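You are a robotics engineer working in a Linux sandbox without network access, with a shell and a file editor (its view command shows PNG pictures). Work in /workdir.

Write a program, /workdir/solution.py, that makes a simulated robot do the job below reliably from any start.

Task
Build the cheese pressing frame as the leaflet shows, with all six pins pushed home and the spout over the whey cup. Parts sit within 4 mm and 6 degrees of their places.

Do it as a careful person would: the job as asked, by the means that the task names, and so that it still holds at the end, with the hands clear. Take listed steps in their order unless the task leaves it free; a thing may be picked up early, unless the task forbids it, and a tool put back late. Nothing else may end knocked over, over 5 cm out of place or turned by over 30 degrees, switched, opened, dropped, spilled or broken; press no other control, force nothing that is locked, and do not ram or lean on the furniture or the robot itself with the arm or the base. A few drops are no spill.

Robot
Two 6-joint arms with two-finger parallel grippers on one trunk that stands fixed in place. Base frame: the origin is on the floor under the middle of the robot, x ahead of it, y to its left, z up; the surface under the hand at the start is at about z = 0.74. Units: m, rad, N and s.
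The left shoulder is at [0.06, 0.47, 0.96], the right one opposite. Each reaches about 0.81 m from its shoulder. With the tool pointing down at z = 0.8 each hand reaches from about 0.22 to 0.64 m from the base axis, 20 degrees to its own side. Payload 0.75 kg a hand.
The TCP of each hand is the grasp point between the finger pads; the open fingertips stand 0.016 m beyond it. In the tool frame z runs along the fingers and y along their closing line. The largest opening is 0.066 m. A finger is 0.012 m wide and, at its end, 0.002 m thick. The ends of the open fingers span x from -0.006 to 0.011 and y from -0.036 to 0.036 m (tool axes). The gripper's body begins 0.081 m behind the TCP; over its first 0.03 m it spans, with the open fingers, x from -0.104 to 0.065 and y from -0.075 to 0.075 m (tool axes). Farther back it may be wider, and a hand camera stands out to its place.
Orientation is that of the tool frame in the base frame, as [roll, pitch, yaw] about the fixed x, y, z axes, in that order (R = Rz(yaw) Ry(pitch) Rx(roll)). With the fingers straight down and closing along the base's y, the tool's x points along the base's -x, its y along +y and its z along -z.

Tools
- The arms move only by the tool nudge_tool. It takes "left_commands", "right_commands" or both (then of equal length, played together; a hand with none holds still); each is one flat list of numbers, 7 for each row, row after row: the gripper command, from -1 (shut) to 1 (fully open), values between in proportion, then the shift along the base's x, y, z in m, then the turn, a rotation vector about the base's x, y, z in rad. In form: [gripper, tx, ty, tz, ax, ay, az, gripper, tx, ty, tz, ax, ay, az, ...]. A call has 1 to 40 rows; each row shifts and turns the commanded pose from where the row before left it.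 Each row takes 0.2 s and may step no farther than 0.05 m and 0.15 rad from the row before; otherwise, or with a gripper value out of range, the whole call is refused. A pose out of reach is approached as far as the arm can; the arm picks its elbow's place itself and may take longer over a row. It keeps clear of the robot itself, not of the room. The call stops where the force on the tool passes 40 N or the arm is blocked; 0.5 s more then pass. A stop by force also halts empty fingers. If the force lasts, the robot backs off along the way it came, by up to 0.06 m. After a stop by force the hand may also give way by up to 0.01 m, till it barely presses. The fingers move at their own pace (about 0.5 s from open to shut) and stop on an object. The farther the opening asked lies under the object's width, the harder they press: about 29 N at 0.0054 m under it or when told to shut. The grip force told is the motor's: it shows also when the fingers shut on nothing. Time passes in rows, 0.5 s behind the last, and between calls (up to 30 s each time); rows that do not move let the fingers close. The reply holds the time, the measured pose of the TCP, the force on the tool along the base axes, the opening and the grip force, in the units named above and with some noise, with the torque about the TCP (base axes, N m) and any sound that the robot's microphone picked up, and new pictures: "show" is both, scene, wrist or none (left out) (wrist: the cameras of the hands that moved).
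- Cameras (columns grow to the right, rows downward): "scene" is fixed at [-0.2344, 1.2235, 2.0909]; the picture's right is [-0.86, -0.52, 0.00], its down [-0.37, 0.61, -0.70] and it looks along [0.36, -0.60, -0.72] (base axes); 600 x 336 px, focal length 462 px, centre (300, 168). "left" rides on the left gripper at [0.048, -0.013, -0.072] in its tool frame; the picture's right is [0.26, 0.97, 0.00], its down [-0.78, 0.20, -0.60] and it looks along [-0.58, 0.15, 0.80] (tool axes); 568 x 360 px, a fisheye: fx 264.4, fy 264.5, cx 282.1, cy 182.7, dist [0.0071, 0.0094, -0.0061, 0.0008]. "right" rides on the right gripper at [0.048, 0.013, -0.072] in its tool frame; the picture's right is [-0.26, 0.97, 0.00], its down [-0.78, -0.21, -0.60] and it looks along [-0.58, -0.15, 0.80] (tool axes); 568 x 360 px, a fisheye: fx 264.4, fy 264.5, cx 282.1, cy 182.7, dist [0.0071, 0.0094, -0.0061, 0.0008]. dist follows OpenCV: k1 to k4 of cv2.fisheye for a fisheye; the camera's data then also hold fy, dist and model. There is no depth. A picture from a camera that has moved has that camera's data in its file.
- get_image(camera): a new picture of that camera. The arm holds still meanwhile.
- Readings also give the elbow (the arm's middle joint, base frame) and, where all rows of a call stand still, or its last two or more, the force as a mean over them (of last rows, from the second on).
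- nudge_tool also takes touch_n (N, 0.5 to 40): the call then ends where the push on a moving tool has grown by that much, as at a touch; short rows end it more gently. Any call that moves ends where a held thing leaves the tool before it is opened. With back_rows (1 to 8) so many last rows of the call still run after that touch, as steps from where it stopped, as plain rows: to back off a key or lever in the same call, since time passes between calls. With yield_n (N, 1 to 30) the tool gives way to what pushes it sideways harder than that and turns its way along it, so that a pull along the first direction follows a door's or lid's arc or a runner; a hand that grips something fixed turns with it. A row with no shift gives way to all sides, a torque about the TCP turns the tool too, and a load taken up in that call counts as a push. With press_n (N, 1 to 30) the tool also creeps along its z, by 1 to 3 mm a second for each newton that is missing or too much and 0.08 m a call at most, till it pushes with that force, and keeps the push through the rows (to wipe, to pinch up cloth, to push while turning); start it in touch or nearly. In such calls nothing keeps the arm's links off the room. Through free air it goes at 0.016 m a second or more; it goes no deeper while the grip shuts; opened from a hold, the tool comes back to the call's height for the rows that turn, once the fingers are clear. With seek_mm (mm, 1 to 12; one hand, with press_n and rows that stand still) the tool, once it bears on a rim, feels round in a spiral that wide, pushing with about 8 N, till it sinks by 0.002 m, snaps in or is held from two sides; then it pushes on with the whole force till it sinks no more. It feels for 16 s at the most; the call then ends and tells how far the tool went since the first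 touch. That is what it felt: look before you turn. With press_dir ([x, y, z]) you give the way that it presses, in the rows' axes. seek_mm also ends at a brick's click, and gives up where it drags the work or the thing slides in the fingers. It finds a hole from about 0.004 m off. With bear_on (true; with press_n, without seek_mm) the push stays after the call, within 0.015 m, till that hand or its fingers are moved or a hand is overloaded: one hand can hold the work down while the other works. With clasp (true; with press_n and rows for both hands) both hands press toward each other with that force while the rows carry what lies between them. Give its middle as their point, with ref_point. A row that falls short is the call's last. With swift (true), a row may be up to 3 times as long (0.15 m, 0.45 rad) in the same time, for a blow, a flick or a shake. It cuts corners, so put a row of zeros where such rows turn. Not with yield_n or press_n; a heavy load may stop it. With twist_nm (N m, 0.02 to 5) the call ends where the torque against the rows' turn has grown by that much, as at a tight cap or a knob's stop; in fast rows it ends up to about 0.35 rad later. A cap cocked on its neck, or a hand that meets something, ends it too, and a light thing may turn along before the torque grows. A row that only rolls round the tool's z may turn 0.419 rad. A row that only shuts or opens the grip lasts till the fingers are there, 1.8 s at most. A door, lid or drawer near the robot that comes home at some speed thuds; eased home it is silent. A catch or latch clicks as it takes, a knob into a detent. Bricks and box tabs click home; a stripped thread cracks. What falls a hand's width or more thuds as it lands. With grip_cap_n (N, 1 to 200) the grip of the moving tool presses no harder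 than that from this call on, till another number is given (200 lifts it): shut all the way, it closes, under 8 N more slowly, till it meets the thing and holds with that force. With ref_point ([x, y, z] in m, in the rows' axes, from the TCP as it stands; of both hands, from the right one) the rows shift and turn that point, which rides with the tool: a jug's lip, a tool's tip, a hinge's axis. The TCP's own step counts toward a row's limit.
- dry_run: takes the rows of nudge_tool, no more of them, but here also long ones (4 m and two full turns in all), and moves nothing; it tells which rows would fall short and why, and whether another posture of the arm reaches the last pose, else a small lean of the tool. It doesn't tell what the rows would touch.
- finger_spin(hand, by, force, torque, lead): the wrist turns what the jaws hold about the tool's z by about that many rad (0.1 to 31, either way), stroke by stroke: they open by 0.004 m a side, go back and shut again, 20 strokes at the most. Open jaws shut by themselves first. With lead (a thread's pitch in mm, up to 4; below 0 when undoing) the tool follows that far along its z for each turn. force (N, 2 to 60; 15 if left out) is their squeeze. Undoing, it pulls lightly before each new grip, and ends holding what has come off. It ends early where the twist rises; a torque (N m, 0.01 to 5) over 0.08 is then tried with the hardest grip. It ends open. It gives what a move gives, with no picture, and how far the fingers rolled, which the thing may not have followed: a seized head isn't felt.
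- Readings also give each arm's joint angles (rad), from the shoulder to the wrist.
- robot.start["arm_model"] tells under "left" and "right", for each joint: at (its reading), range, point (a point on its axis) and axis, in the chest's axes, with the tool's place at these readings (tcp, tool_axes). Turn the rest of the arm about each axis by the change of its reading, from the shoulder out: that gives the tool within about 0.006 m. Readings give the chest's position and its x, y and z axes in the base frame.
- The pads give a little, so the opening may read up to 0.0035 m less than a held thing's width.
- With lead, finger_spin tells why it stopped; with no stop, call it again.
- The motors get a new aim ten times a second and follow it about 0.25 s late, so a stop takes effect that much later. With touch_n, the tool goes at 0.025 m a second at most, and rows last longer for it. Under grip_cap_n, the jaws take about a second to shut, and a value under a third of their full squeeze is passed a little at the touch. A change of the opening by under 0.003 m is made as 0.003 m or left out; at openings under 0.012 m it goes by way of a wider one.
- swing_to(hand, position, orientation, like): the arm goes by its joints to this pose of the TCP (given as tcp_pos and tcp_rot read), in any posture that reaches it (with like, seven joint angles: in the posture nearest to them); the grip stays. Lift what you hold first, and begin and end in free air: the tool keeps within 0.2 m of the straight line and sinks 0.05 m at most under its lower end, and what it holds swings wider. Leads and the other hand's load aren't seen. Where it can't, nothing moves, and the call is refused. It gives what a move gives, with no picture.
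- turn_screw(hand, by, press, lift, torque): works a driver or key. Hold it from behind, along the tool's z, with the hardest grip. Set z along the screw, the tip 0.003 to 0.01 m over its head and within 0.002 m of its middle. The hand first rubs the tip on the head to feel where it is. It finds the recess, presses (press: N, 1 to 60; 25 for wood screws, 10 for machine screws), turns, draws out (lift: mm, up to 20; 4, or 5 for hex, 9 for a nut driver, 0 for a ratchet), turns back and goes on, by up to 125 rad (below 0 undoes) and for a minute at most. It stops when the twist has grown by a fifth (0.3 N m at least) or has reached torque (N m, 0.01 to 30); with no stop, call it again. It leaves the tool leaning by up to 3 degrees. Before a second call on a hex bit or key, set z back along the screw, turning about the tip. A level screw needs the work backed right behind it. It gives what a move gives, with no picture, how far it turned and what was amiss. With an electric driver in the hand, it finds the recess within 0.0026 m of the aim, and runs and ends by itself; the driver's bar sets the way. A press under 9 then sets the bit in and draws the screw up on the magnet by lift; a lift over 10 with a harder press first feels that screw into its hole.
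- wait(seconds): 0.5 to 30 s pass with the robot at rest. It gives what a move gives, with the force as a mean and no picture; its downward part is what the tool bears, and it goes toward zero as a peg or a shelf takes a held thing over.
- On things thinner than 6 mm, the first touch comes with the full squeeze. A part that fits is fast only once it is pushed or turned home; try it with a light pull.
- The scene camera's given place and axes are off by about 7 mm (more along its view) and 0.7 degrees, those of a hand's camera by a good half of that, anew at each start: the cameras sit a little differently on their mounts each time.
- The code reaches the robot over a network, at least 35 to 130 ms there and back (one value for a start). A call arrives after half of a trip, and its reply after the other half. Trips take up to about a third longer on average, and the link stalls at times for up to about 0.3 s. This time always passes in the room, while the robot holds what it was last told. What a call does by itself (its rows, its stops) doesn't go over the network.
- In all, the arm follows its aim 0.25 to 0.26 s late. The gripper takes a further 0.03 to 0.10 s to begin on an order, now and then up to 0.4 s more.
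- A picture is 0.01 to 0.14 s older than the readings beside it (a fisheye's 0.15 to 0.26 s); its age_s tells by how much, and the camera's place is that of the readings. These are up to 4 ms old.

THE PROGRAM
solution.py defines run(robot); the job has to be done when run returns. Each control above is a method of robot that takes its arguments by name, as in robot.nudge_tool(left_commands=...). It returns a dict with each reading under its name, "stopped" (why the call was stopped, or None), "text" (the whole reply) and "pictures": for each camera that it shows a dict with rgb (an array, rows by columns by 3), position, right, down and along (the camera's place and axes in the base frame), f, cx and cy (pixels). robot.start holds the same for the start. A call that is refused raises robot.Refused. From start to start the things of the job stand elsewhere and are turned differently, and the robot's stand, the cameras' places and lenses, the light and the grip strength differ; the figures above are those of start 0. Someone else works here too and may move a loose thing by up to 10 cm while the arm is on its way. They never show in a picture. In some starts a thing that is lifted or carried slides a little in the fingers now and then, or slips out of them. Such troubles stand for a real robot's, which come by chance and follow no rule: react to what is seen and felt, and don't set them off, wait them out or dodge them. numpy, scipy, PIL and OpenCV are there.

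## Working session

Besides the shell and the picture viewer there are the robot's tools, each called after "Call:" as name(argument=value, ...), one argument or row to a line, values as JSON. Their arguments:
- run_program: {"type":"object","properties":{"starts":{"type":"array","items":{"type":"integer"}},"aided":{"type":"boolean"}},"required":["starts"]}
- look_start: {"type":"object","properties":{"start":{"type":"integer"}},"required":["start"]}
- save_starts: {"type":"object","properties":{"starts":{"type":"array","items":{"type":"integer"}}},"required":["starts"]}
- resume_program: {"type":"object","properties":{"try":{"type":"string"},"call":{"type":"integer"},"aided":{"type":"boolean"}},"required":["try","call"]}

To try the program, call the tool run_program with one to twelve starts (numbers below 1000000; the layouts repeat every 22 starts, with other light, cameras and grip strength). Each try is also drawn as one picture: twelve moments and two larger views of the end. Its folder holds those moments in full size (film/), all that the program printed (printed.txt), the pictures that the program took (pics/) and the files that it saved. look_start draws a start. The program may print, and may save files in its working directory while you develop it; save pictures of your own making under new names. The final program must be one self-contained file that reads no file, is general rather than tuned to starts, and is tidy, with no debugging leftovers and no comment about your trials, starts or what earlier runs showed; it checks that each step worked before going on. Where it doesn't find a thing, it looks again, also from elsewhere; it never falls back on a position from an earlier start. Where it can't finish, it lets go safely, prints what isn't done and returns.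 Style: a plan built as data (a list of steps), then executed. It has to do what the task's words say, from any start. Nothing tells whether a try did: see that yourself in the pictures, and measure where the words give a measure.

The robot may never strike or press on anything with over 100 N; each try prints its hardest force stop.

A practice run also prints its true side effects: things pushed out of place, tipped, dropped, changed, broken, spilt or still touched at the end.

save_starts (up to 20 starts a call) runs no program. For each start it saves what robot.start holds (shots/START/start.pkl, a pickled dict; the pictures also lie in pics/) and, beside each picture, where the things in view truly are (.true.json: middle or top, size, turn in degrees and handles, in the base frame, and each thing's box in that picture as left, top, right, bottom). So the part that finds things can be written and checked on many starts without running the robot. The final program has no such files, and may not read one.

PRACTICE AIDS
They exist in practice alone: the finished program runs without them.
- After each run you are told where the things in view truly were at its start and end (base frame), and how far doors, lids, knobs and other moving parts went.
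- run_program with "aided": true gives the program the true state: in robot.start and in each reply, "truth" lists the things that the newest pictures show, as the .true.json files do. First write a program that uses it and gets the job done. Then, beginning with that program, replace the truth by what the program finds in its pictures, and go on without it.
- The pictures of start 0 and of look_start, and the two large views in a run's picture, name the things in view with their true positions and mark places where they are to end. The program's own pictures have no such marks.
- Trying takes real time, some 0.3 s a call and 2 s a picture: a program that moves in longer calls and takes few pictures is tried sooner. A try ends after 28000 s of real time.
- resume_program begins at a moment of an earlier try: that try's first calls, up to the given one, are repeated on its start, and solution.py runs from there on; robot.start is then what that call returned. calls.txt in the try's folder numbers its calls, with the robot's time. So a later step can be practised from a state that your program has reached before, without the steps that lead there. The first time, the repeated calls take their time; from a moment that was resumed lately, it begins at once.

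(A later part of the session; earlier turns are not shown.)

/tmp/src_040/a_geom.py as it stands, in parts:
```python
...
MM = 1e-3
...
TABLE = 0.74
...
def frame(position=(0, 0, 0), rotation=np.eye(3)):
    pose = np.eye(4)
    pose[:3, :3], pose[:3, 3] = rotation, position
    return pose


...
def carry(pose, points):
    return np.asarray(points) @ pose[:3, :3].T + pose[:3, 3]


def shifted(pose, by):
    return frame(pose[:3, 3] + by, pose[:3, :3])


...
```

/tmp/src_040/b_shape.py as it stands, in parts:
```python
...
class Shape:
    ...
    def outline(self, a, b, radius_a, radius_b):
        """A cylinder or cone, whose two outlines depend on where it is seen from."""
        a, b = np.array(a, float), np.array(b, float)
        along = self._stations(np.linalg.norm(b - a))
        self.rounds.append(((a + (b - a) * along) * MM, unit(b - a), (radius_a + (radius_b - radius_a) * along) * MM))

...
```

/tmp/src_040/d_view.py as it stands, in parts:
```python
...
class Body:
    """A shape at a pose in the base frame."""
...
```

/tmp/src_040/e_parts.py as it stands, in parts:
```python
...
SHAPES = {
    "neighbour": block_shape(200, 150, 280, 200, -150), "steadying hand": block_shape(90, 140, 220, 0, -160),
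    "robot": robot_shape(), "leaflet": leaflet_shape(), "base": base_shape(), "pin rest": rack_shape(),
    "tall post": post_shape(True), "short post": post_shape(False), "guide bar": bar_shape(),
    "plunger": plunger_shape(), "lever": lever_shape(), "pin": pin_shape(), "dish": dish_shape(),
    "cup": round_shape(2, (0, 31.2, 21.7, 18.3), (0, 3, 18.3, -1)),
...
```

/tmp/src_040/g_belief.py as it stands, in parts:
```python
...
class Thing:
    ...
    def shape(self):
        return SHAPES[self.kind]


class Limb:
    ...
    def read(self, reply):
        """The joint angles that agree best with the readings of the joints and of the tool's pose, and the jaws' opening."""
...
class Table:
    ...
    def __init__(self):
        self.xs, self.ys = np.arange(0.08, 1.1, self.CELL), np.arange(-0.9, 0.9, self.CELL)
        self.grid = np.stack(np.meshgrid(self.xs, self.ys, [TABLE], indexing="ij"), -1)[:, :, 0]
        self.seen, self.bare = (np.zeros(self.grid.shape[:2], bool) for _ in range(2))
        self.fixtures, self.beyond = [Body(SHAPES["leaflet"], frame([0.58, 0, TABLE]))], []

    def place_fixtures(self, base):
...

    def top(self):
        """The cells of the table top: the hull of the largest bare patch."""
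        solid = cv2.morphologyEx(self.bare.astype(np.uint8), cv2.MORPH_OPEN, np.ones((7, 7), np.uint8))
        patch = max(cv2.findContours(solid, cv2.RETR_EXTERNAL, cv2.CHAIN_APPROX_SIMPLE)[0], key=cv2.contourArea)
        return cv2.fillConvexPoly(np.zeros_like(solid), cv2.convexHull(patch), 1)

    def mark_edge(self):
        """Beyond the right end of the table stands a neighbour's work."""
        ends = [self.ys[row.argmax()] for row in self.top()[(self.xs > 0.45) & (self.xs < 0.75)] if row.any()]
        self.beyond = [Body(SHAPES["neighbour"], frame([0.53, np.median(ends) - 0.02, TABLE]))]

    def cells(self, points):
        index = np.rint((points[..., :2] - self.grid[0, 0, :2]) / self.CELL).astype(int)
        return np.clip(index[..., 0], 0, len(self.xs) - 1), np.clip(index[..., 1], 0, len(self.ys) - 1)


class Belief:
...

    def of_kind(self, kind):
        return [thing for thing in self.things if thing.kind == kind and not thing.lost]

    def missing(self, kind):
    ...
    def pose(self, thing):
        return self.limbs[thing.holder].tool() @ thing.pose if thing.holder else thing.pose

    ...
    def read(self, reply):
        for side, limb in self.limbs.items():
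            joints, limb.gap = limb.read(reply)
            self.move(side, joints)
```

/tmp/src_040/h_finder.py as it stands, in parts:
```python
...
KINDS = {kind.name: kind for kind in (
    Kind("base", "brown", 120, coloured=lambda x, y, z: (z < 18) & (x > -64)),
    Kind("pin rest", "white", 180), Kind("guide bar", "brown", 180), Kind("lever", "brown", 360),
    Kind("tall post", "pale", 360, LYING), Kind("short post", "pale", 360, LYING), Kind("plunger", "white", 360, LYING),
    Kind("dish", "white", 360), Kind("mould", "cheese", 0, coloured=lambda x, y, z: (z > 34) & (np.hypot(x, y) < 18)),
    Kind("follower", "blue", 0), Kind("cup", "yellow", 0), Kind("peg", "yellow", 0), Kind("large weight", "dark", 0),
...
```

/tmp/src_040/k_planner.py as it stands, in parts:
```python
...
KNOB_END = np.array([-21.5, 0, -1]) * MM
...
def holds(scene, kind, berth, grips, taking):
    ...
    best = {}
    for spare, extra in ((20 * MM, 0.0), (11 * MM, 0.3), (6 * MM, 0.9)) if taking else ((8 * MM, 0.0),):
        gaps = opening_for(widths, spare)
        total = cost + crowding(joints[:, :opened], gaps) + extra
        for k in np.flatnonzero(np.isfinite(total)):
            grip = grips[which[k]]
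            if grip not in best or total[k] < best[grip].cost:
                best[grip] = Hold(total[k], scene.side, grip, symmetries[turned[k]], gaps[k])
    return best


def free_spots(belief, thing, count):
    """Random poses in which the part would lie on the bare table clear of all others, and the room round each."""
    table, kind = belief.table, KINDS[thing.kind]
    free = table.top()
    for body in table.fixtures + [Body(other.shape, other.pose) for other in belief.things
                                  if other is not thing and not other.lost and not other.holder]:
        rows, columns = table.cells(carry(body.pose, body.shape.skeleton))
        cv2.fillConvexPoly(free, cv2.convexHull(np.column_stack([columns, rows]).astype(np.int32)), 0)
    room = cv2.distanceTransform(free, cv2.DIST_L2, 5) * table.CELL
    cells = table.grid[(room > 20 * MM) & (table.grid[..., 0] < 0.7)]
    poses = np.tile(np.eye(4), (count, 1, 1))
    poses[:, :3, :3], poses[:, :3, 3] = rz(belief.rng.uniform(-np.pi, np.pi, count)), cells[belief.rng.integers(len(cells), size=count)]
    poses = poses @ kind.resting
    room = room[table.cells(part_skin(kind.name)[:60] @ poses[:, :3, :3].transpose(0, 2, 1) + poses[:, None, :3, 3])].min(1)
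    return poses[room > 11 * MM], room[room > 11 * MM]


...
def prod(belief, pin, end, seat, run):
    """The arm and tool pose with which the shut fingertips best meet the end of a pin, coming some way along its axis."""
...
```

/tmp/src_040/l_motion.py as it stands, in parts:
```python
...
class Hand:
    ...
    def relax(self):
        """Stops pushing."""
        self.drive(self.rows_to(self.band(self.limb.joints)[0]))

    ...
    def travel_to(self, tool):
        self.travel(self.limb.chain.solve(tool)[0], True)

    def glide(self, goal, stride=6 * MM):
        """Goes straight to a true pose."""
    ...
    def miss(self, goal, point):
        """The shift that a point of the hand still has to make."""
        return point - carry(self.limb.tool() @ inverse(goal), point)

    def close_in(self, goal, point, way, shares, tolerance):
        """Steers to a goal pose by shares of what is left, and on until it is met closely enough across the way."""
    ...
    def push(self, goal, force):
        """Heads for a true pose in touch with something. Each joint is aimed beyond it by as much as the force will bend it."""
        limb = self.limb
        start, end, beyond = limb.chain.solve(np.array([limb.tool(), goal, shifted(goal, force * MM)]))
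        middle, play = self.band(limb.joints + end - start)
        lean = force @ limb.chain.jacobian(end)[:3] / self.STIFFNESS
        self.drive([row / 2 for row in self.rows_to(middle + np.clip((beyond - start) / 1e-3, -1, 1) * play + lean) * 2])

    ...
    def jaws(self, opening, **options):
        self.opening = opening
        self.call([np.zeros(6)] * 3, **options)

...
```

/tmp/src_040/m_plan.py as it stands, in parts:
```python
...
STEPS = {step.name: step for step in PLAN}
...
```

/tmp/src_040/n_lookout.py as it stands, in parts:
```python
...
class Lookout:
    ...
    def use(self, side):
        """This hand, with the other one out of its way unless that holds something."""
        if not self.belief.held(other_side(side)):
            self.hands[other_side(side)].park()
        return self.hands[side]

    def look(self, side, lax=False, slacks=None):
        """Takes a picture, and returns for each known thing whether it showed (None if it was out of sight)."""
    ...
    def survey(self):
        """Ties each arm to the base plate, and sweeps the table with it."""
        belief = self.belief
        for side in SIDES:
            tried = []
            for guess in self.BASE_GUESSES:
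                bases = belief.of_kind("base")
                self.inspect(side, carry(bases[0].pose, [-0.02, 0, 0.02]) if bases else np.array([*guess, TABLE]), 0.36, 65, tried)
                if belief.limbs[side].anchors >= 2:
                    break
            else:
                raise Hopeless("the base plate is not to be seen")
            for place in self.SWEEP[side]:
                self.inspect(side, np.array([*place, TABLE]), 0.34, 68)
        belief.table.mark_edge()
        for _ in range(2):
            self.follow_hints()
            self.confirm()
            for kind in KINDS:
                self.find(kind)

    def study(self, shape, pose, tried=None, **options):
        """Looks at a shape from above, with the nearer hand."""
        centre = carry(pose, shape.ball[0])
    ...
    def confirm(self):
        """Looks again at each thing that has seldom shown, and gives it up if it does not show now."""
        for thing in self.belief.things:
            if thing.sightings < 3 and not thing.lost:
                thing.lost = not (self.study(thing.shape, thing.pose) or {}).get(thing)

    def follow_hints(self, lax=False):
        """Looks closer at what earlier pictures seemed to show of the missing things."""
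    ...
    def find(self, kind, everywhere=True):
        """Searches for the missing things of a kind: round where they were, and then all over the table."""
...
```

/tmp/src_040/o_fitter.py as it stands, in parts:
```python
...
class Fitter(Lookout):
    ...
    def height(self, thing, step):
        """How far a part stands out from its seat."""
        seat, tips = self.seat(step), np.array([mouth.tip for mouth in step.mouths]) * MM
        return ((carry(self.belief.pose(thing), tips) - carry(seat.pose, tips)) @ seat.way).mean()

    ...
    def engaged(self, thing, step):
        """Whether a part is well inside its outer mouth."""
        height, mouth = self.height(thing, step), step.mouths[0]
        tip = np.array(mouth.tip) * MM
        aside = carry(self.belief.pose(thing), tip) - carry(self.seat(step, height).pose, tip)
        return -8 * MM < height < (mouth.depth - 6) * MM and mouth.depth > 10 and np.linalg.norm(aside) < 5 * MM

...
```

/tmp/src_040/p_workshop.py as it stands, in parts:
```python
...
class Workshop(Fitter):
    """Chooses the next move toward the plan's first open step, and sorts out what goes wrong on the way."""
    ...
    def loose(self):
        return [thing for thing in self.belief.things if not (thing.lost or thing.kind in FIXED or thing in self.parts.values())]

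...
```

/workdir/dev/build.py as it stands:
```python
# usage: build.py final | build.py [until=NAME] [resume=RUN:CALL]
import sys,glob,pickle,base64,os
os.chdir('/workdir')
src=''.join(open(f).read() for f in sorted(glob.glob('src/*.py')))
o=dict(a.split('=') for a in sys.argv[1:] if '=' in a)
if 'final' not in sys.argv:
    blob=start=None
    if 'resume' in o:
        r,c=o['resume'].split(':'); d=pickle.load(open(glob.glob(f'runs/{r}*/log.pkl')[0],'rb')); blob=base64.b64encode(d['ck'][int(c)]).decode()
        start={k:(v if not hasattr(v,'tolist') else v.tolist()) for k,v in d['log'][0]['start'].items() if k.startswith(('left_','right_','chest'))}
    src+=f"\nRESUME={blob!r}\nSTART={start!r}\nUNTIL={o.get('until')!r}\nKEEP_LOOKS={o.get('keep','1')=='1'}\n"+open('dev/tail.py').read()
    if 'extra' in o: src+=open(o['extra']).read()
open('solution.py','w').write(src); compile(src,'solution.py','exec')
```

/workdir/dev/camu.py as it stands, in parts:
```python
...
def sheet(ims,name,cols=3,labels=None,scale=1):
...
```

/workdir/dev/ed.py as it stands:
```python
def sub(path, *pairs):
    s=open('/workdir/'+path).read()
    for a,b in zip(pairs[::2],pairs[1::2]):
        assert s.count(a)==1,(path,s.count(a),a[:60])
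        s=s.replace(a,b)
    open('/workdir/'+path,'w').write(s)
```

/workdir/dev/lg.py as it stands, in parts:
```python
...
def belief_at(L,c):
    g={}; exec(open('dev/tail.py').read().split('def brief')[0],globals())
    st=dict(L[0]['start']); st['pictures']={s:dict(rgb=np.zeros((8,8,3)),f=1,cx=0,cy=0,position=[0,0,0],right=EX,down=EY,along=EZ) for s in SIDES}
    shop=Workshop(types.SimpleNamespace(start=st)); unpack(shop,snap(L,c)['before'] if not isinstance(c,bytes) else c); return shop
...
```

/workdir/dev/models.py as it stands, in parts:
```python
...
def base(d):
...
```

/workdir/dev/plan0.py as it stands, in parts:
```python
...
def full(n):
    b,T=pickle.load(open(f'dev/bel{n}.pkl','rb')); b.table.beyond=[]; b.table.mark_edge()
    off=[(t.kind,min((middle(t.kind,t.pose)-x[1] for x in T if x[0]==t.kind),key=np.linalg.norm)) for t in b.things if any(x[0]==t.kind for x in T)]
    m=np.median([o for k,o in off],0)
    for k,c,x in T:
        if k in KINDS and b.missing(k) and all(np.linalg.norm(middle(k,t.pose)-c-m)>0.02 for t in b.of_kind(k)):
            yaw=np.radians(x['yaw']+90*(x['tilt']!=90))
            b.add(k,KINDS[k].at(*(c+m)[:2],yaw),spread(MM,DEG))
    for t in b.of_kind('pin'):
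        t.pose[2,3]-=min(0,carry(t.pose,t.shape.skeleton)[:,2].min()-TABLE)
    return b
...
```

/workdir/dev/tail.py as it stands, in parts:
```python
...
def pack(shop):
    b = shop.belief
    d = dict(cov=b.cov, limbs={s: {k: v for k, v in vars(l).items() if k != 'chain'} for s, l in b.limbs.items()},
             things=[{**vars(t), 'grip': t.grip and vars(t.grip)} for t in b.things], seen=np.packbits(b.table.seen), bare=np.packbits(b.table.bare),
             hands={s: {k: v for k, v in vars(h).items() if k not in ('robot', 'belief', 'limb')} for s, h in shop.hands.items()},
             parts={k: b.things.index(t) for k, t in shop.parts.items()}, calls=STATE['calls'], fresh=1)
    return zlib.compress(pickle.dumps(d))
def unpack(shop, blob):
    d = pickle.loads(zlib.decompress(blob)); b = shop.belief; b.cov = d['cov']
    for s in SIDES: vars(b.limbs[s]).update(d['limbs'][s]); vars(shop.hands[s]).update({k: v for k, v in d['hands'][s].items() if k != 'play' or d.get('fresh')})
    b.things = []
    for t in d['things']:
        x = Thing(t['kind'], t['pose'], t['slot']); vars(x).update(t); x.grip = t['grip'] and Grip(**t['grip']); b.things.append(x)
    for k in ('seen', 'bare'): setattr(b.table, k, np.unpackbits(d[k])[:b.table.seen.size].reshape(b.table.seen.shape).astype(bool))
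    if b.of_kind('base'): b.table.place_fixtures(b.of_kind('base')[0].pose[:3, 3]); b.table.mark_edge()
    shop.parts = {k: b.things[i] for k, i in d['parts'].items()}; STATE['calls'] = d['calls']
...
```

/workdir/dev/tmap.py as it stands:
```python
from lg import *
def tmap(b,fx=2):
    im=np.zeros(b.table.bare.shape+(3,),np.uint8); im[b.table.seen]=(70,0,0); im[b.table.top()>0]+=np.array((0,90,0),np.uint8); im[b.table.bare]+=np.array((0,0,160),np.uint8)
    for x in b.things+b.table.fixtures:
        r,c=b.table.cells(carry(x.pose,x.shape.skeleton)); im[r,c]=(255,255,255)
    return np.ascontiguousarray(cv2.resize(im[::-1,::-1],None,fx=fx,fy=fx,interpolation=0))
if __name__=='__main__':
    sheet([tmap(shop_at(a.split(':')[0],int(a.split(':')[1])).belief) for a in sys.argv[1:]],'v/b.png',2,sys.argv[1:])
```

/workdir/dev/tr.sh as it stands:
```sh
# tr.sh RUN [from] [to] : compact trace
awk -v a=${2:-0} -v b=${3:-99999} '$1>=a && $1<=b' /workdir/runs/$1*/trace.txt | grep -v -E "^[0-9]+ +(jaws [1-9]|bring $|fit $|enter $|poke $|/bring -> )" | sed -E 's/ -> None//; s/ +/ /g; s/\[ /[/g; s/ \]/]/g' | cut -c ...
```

View /workdir/v/a.png

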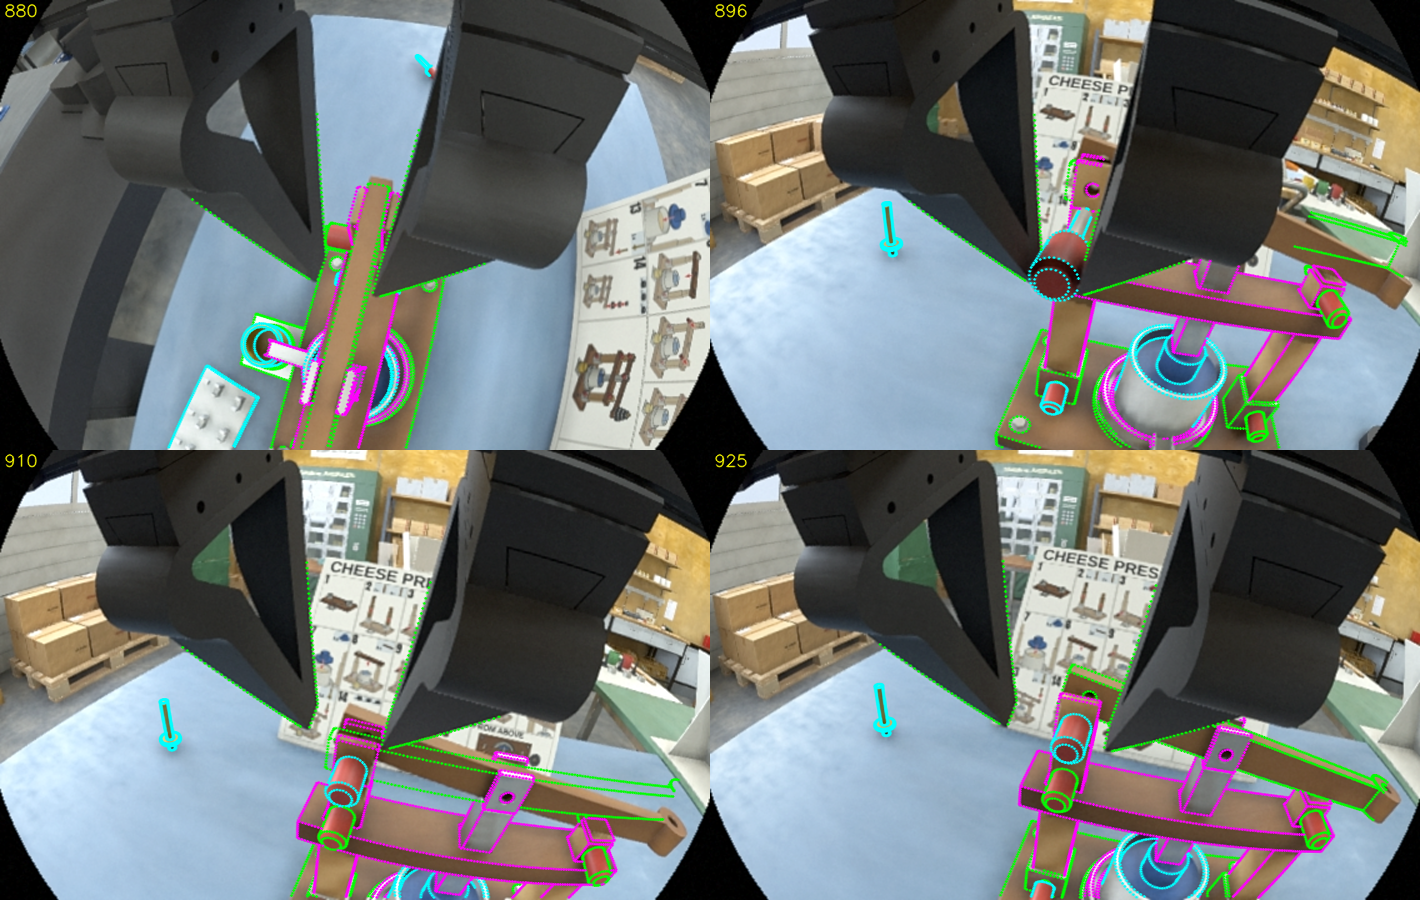

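```bash
cd /workdir && cat dev/tcp.py | head -20; python dev/tcp.py 042 left 634 645; python dev/tcp.py 042 left 914 924;  bash dev/tr.sh 042 188 260 | grep -E "review|slide|STEP|poke"; bash dev/tr.sh 042 545 602 | grep -E "review|slide|STEP|poke"
```

```text
# tcp.py RUN side a b : read tcp position per call, relative to the first
from lg import *
L=log(sys.argv[1]); s=sys.argv[2]; a,b=map(int,sys.argv[3:5]); p0=None
np.set_printoptions(precision=1,suppress=True)
for e in L:
    if e['kind']=='nudge_tool' and a<=e['call']<=b and s+'_commands' in e['kw']:
        p=np.array(e['r'][s+'_tcp_pos']); p0=p if p0 is None else p0; c=np.reshape(e['kw'][s+'_commands'],(-1,7))
        print(e['call'],len(c),'cmd',c[:,1:4].sum(0)*1e3,'pos',(p-p0)*1e3,'gap',round(e['r'][s+'_finger_gap']*1e3,1),'F',np.array(e['r'][s+'_wrist_force']))
634 7 cmd [ -1.1   3.7 -65.9] pos [0. 0. 0.] gap 0.0 F [ 1.1 -0.3  3.2]
636 4 cmd [ 8.3 -2.8  6.3] pos [ 3.2 -1.7  1.2] gap 0.0 F [-5.5  2.8 -1.4]
637 3 cmd [5.9 0.4 2.9] pos [ 9.  -1.   4.3] gap 0.0 F [-4.7  3.2 -0.2]
638 3 cmd [11.8  2.1  1.9] pos [17.5 -0.9  5.5] gap 0.0 F [-9.1  2.3  1.6]
639 3 cmd [ 2.9  1.2 -0.2] pos [17.7 -0.8  2.8] gap 0.0 F [-12.    3.8  -0.7]
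640 3 cmd [4.5 1.7 2.5] pos [18.3 -1.6  3.2] gap 0.0 F [-15.2   3.    0.2]
641 3 cmd [2.  1.7 0.7] pos [18.5 -2.5  2.8] gap 0.0 F [-17.9   2.6   0.5]
642 2 cmd [-13.4  -8.   -2.9] pos [17.3 -3.4  2.6] gap 0.0 F [-1.2  0.2 -2. ]
643 5 cmd [-15.1   1.6   3.8] pos [ 6.3 -1.1  7.1] gap 0.0 F [ 5.4 -3.7 -0.8]
644 9 cmd [-18.1  -1.3  38.3] pos [-14.8  -0.2  41.9] gap 0.0 F [ 1.4 -0.5 -4.5]
645 3 cmd [0. 0. 0.] pos [-14.6  -0.8  42.9] gap 32.9 F [ 2.7 -1.2 -4.2]
914 4 cmd [10.  -1.9  5.5] pos [0. 0. 0.] gap 0.0 F [-4.3  3.  -2.1]
915 3 cmd [5.1 1.8 2. ] pos [5.  1.4 2.5] gap 0.0 F [-4.2  3.2 -0.9]
916 3 cmd [12.3  2.2  1.6] pos [15.7  4.   3. ] gap 0.0 F [-5.3  3.5  0.4]
917 3 cmd [ 4.3  1.  -0.3] pos [17.   3.3  0.7] gap 0.0 F [-10.    3.3  -1.8]
918 3 cmd [3.4 0.3 0.2] pos [17.6  1.1 -0.8] gap 0.0 F [-14.4   3.6   0. ]
919 3 cmd [3.1 3.4 2.3] pos [18.1  0.3 -0.2] gap 0.0 F [-14.2   1.3   0.8]
920 3 cmd [1.6 0.9 0.6] pos [18.3  0.1  0. ] gap 0.0 F [-17.2   2.7  -0.9]
921 2 cmd [-13.3  -8.8  -3.9] pos [16.8 -1.6 -0.5] gap 0.0 F [-0.9 -0.6 -0.2]
922 5 cmd [-19.5   2.9   3.5] pos [1.6 1.8 4.2] gap 0.0 F [ 5.7 -4.5 -0.9]
923 9 cmd [-17.9  -2.5  39.3] pos [-17.3   2.5  38.2] gap 0.0 F [ 0.7  0.2 -4.6]
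924 3 cmd [0. 0. 0.] pos [-17.8   1.9  38.9] gap 32.9 F [ 1.5 -0.2 -4.3]
188 review -> True off[-1.3 0.4 0.2] rot[0. -0.3 0.1] h1.3
188 ==== STEP left socket pin call 188
213 ==== STEP left socket pin call 213
239 slide 25.0m -> 23.5m 
242 slide 0.5m -> 1.5m 
246 review -> True off[-2.9 -0.2 0.5] rot[0. -0.1 0.9] h3.0
255 slide -9.0m -> 1.4m 
259 /poke -> <<run_path>.Hand object at 0x7f9a013ee270> 
260 review -> True off[-1.3 -0.4 0.2] rot[0. -0.3 0.1] h1.3
260 ==== STEP cup call 260
545 review -> True off[-0.6 -0.7 0.5] rot[-0.4 0.5 0.] h0.5
545 ==== STEP right bar pin call 545
571 slide 25.0m -> 23.5m 
582 slide 0.5m -> 5.5m 
586 review -> True off[-9.8 -0. 0.4] rot[0. -1. -1.4] h9.8
597 slide -9.0m -> -6.6m 
601 /poke -> <<run_path>.Hand object at 0x7f9a013ee270> 
602 review -> True off[-1.6 -0.2 0.2] rot[-0. -0.9 2.6] h1.7
602 ==== STEP left bar pin call 602
```

```bash
cd /workdir && cat > dev/x1.py <<'E'

def tell(self, tag):
    r = self.robot.robot.get_image(camera='scene'); T = r['truth']; T = T['things'] if isinstance(T, dict) else T
    def near(name, p):
        c = [np.array(t['centre']) for t in T if name in t['name']]
        return (min(c, key=lambda c: np.linalg.norm(c - p))[0] - 0.48) * 1e3 if c else np.nan
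    thing = self.X; h = -self.hands['left'].miss(*self.L(0)) * 1e3
    print(f"{tag:8} pin {near('pin', [0.48, 0.285, 0.9]):.0f} post {near('tall', 0):.0f} bar {near('guide', 0):.0f} sock {near('pin', [0.47, 0.285, 0.78]):.0f} tip {h}")
def work(self):
    step = STEPS['left bar pin']; thing = self.X = next(t for t in self.loose() if t.kind == 'pin' and self.engaged(t, step))
    seat, out = self.seat(step), max(self.height(thing, step), 0); way = seat.way
    end = carry(seat.pose, KNOB_END); side, home = prod(self.belief, thing, end, seat, out + 14 * MM); hand = self.use(side)
    def line(height): return shifted(home, height * seat.way), end + height * seat.way
    self.L = line
    hand.jaws(0.0); hand.travel_to(line(out + 14 * MM)[0]); self.look(side)
    hand.close_in(*line(out + 4 * MM), way, (0.6, 1), 1.5 * MM); tell(self, 'ready')
    for h, f in ((3, .4), (0, .4), (-3, .4), (-6, 1), (-7, 3), (-8, 7)):
        hand.push(line(h * MM)[0], -f * way); tell(self, f'push{h}')
    hand.relax(); tell(self, 'relax')
    for h in (-2, 0, 3, 8):
        hand.glide(line(h * MM)[0], 0.7 * MM); tell(self, f'back{h}')
    raise Until
Workshop.work = work
E
python dev/build.py resume=042:661 keep=0 extra=dev/x1.py; mv runs/042_start46 runs/041_start46; ln -s 041_start46 runs/042_start46; head -3 runs/041_start46/calls.txt; sed -n '659,663p' runs/041_start46/calls.txt | cut -c1-150
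```

```text
1 8.4 s nudge_tool
2 11.4 s nudge_tool
3 11.4 s get_image
659 1314.8 s nudge_tool
660 1316.1 s nudge_tool
661 1316.2 s get_image
662 1321.2 s nudge_tool
663 1322.6 s nudge_tool
```

Call:
resume_program(
  try="041_start46",
  call=661,
  aided=true,
)

```text
start 46: the program ran to its end; ended at 1343 s after 28 calls; force stops 0; side effects: none; picture: runs/042_start46/film.png
truly, at the start (base frame, m): tall post middle [0.606, 0.474, 0.753], turned 91.0 degrees; short post middle [0.56, 0.532, 0.753], turned 90.0 degrees; spouted dish middle [0.573, -0.068, 0.754], turned -10.0 degrees; baby cheese mould middle [0.611, -0.221, 0.77], turned -92.0 degrees; blue follower middle [0.387, -0.328, 0.755], turned -49.0 degrees; guide bar middle [0.495, 0.478, 0.749], turned -84.0 degrees; forked plunger middle [0.392, 0.46, 0.75], turned -96.0 degrees; press lever middle [0.589, 0.212, 0.751], turned -95.0 degrees; weight peg middle [0.464, -0.003, 0.78], turned 136.0 degrees; knobbed pin middle [0.286, 0.0, 0.752], turned -127.0 degrees; knobbed pin middle [0.246, -0.117, 0.748], turned -42.0 degrees; knobbed pin middle [0.419, 0.075, 0.761], turned -125.0 degrees; knobbed pin middle [0.487, -0.253, 0.748], turned -45.0 degrees; knobbed pin middle [0.501, -0.18, 0.753], turned 65.0 degrees; knobbed pin middle [0.454, -0.09, 0.761], turned 10.0 degrees; large iron weight middle [0.438, -0.07, 0.748], turned -84.0 degrees
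truly, at the end (base frame, m): tall post middle [0.48, 0.284, 0.857], turned 90.0 degrees; short post middle [0.48, 0.115, 0.837], turned 90.0 degrees; spouted dish middle [0.46, 0.2, 0.775], turned -90.0 degrees; baby cheese mould middle [0.477, 0.199, 0.794], turned 1.0 degrees; blue follower middle [0.477, 0.199, 0.821], turned -126.0 degrees; guide bar middle [0.48, 0.201, 0.884], turned -90.0 degrees; forked plunger middle [0.392, 0.46, 0.75], turned -96.0 degrees; press lever middle [0.589, 0.212, 0.751], turned -95.0 degrees; weight peg middle [0.622, 0.57, 0.78], turned 94.0 degrees; knobbed pin middle [0.477, 0.285, 0.902], turned -86.0 degrees; knobbed pin middle [0.246, -0.117, 0.748], turned -42.0 degrees; knobbed pin middle [0.421, 0.074, 0.761], turned -111.0 degrees; knobbed pin middle [0.477, 0.115, 0.902], turned -88.0 degrees; knobbed pin middle [0.471, 0.284, 0.782], turned -91.0 degrees; knobbed pin middle [0.471, 0.115, 0.782], turned -86.0 degrees; large iron weight middle [0.438, -0.07, 0.748], turned -84.0 degrees
ready    pin -3 post 0 bar 0 sock -9 tip [-7.  -0.3  0.1]
push3    pin -2 post 0 bar 0 sock -9 tip [-1.8  1.2  0.4]
push0    pin 0 post 1 bar 1 sock -9 tip [0.5 0.2 0.1]
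push-3   pin 2 post 2 bar 2 sock -9 tip [ 1.8 -0.2 -0.5]
push-6   pin 2 post 3 bar 2 sock -9 tip [ 2.4 -2.2 -2.1]
push-7   pin 2 post 3 bar 2 sock -9 tip [ 3.  -4.  -1.4]
push-8   pin 2 post 3 bar 2 sock -9 tip [ 6.7 -4.7 -0.5]
relax    pin 2 post 3 bar 2 sock -9 tip [ 6.1 -5.2 -0.6]
back-2   pin -3 post 0 bar 0 sock -9 tip [ 1.3 -1.5  4.1]
back0    pin 1 post 2 bar 1 sock -9 tip [ 0.9  3.3 -4.8]
back3    pin -2 post 0 bar 0 sock -9 tip [-1.7 -0.6  3.1]
back8    pin -3 post 0 bar 0 sock -9 tip [-9.1 -1.2 -0.5]
calls 677 pics 1 real 39 s, in calls 33 s;
```

```bash
cd /workdir && ls -la runs | tail -4; ls -la runs/041_start46/ | head -12; python - <<'E'
import sys; sys.path.insert(0,'dev')
from ed import sub
s=open('src/g_belief.py').read()
a=s.index('    def top(self):'); b=s.index('    def cells(self')
s=s[:a]+'''    def outline(self, things):
        """The top reaches at least as far as the things on it, and on while whole lines of cells are bare.

        Beyond its right end stands a neighbour's work.
        """
        points = np.vstack([carry(thing.pose, thing.shape.skeleton) for thing in things])
        rows, columns = (slice(index.min(), index.max() + 1) for index in self.cells(points[points[:, 0] < 0.72]))

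        def widened(span, shares):
            ends = []
            for start, way in ((span.start, -1), (span.stop - 1, 1)):
                beyond = shares[start::way][1:]
                clear = (beyond > 0.85) & (np.minimum.accumulate(beyond) > 0.4)
                ends.append(start + way * (np.flatnonzero(clear).max(initial=-1) + 1))
            return slice(ends[0], ends[1] + 1)

        rows, columns = widened(rows, self.bare[:, columns].mean(1)), widened(columns, self.bare[rows].mean(0))
        self.top = np.zeros(self.bare.shape, np.uint8)
        self.top[rows, columns] = 1
        self.beyond = [Body(SHAPES["neighbour"], frame([0.53, self.ys[columns.start] - 0.02, TABLE]))]

'''+s[b:]
s=s.replace('''        self.fixtures, self.beyond = [Body(SHAPES["leaflet"], frame([0.58, 0, TABLE]))], []
''','''        self.fixtures, self.beyond, self.top = [Body(SHAPES["leaflet"], frame([0.58, 0, TABLE]))], [], None
''')
open('src/g_belief.py','w').write(s)
sub('src/k_planner.py','free = table.top()','free = table.top.copy()')
sub('src/n_lookout.py','''        belief.table.mark_edge()
        for _ in range(2):
            self.follow_hints()
            self.confirm()
            for kind in KINDS:
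                self.find(kind)
''','''        for _ in range(2):
            belief.table.outline(belief.known())
            self.follow_hints()
            self.confirm()
            for kind in KINDS:
                self.find(kind)
        belief.table.outline(belief.known())
''')
sub('src/g_belief.py','''    def of_kind(self, kind):
        return [thing for thing in self.things if thing.kind == kind and not thing.lost]
''','''    def known(self):
        return [thing for thing in self.things if not thing.lost]

    def of_kind(self, kind):
        return [thing for thing in self.known() if thing.kind == kind]
''')
sub('dev/tail.py','b.table.mark_edge()',"b.table.outline(b.known()); b.table.top, b.table.beyond = (d['top'], [Body(SHAPES['neighbour'], d['beyond'])]) if d.get('top') is not None else (b.table.top, b.table.beyond)",
 "calls=STATE['calls'], fresh=1)","calls=STATE['calls'], fresh=1, top=b.table.top, beyond=b.table.beyond and b.table.beyond[0].pose)")
sub('dev/tmap.py','b.table.top()','b.table.top')
sub('dev/plan0.py','b.table.beyond=[]; b.table.mark_edge()','b.table.beyond=[]','    return b\n','    b.table.outline(b.known())\n    return b\n')
E
cat > /tmp/g.py <<'E'
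import sys; sys.path.insert(0,'/workdir/dev')
from plan0 import *
from tmap import tmap
ims=[]
N=[22,23,24,25,26,27,28,29,30,31,32,34,35,36,37,38,39,40,41]
for n in N:
    b=full(n); r,c=np.nonzero(b.table.top); base=b.of_kind('base')[0].pose[:3,3]
    print(n,np.round([b.table.xs[r.min()]-base[0],b.table.xs[r.max()],b.table.ys[c.min()]-base[1],b.table.ys[c.max()]-base[1]],3),end=' ')
    ims.append(tmap(b,1))
sheet(ims,'v/b.png',4,N)
E
python /tmp/g.py
```

```text
drwxr-xr-x  4 agent agent 4096 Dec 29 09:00 039_start48
drwxr-xr-x  4 agent agent 4096 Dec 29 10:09 041_start45
drwxr-xr-x  4 agent agent 4096 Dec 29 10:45 041_start46
lrwxrwxrwx  1 agent agent   11 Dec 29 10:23 042_start46 -> 041_start46
total 2384
drwxr-xr-x  4 agent agent    4096 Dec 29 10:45 .
drwxr-xr-x 59 agent agent    4096 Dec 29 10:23 ..
-rw-r--r--  1 agent agent   15772 Jan  1  1970 calls.txt
drwxr-xr-x  2 agent agent    4096 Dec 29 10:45 film
-rw-r--r--  1 agent agent 1407708 Jan  1  1970 film.png
-rw-r--r--  1 agent agent  568074 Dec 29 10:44 log.pkl
drwxr-xr-x  2 agent agent   20480 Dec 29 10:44 pics
-rw-r--r--  1 agent agent     730 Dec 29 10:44 printed.txt
-rw-r--r--  1 agent agent  404586 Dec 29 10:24 solution.py
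-rw-r--r--  1 agent agent     781 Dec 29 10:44 trace.txt
22 [-0.247  0.695 -0.595  0.6  ] 23 [-0.242  0.77  -0.599  0.596] 24 [-0.255  0.71  -0.6    0.585] 25 [-0.246  0.715 -0.601  0.599] 26 [-0.243  0.72  -0.592  0.588] 27 [-0.23   0.665 -0.597  0.593] 28 [-0.243  0.72  -0.595  0.595] 29 [-0.236  0.72  -0.598  0.597] 30 [-0.244  0.675 -0.599  0.596] 31 [-0.24   0.675 -0.599  0.596] 32 [-0.244  0.7   -0.596  0.594] 34 [-0.24   0.675 -0.602  0.593] 35 [-0.232  0.72  -0.596  0.599] 36 [-0.236  0.67  -0.596  0.594] 37 [-0.245  0.7   -0.599  0.596] 38 [-0.246  0.715 -0.6    0.59 ] 39 [-0.2    0.58  -0.596  0.594] 40 [-0.231  0.69  -0.601  0.519] 41 [-0.24   0.665 -0.6    0.595] 
```

View /workdir/v/b.png

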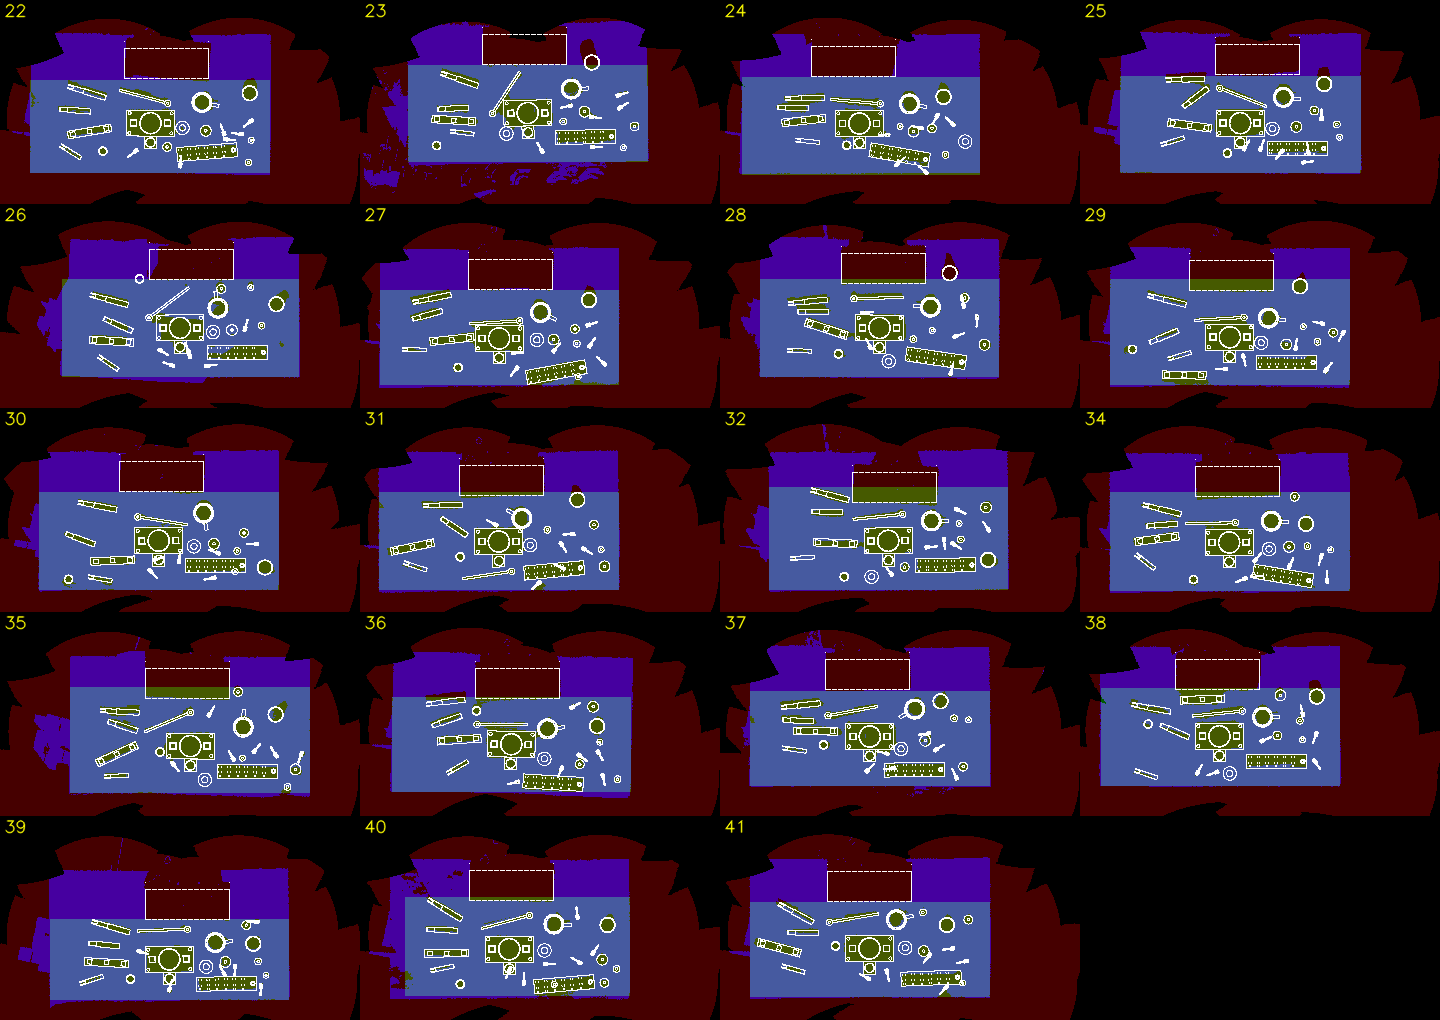

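```bash
cd /workdir && wc -l src/*.py
```

```text
   130 src/a_geom.py
   160 src/b_shape.py
    40 src/c_hand.py
   234 src/d_view.py
   163 src/e_parts.py
    62 src/f_arm.py
   268 src/g_belief.py
   309 src/h_finder.py
   113 src/i_grips.py
   161 src/j_scene.py
   294 src/k_planner.py
   208 src/l_motion.py
    76 src/m_plan.py
   124 src/n_lookout.py
   268 src/o_fitter.py
   194 src/p_workshop.py
  2804 total
```

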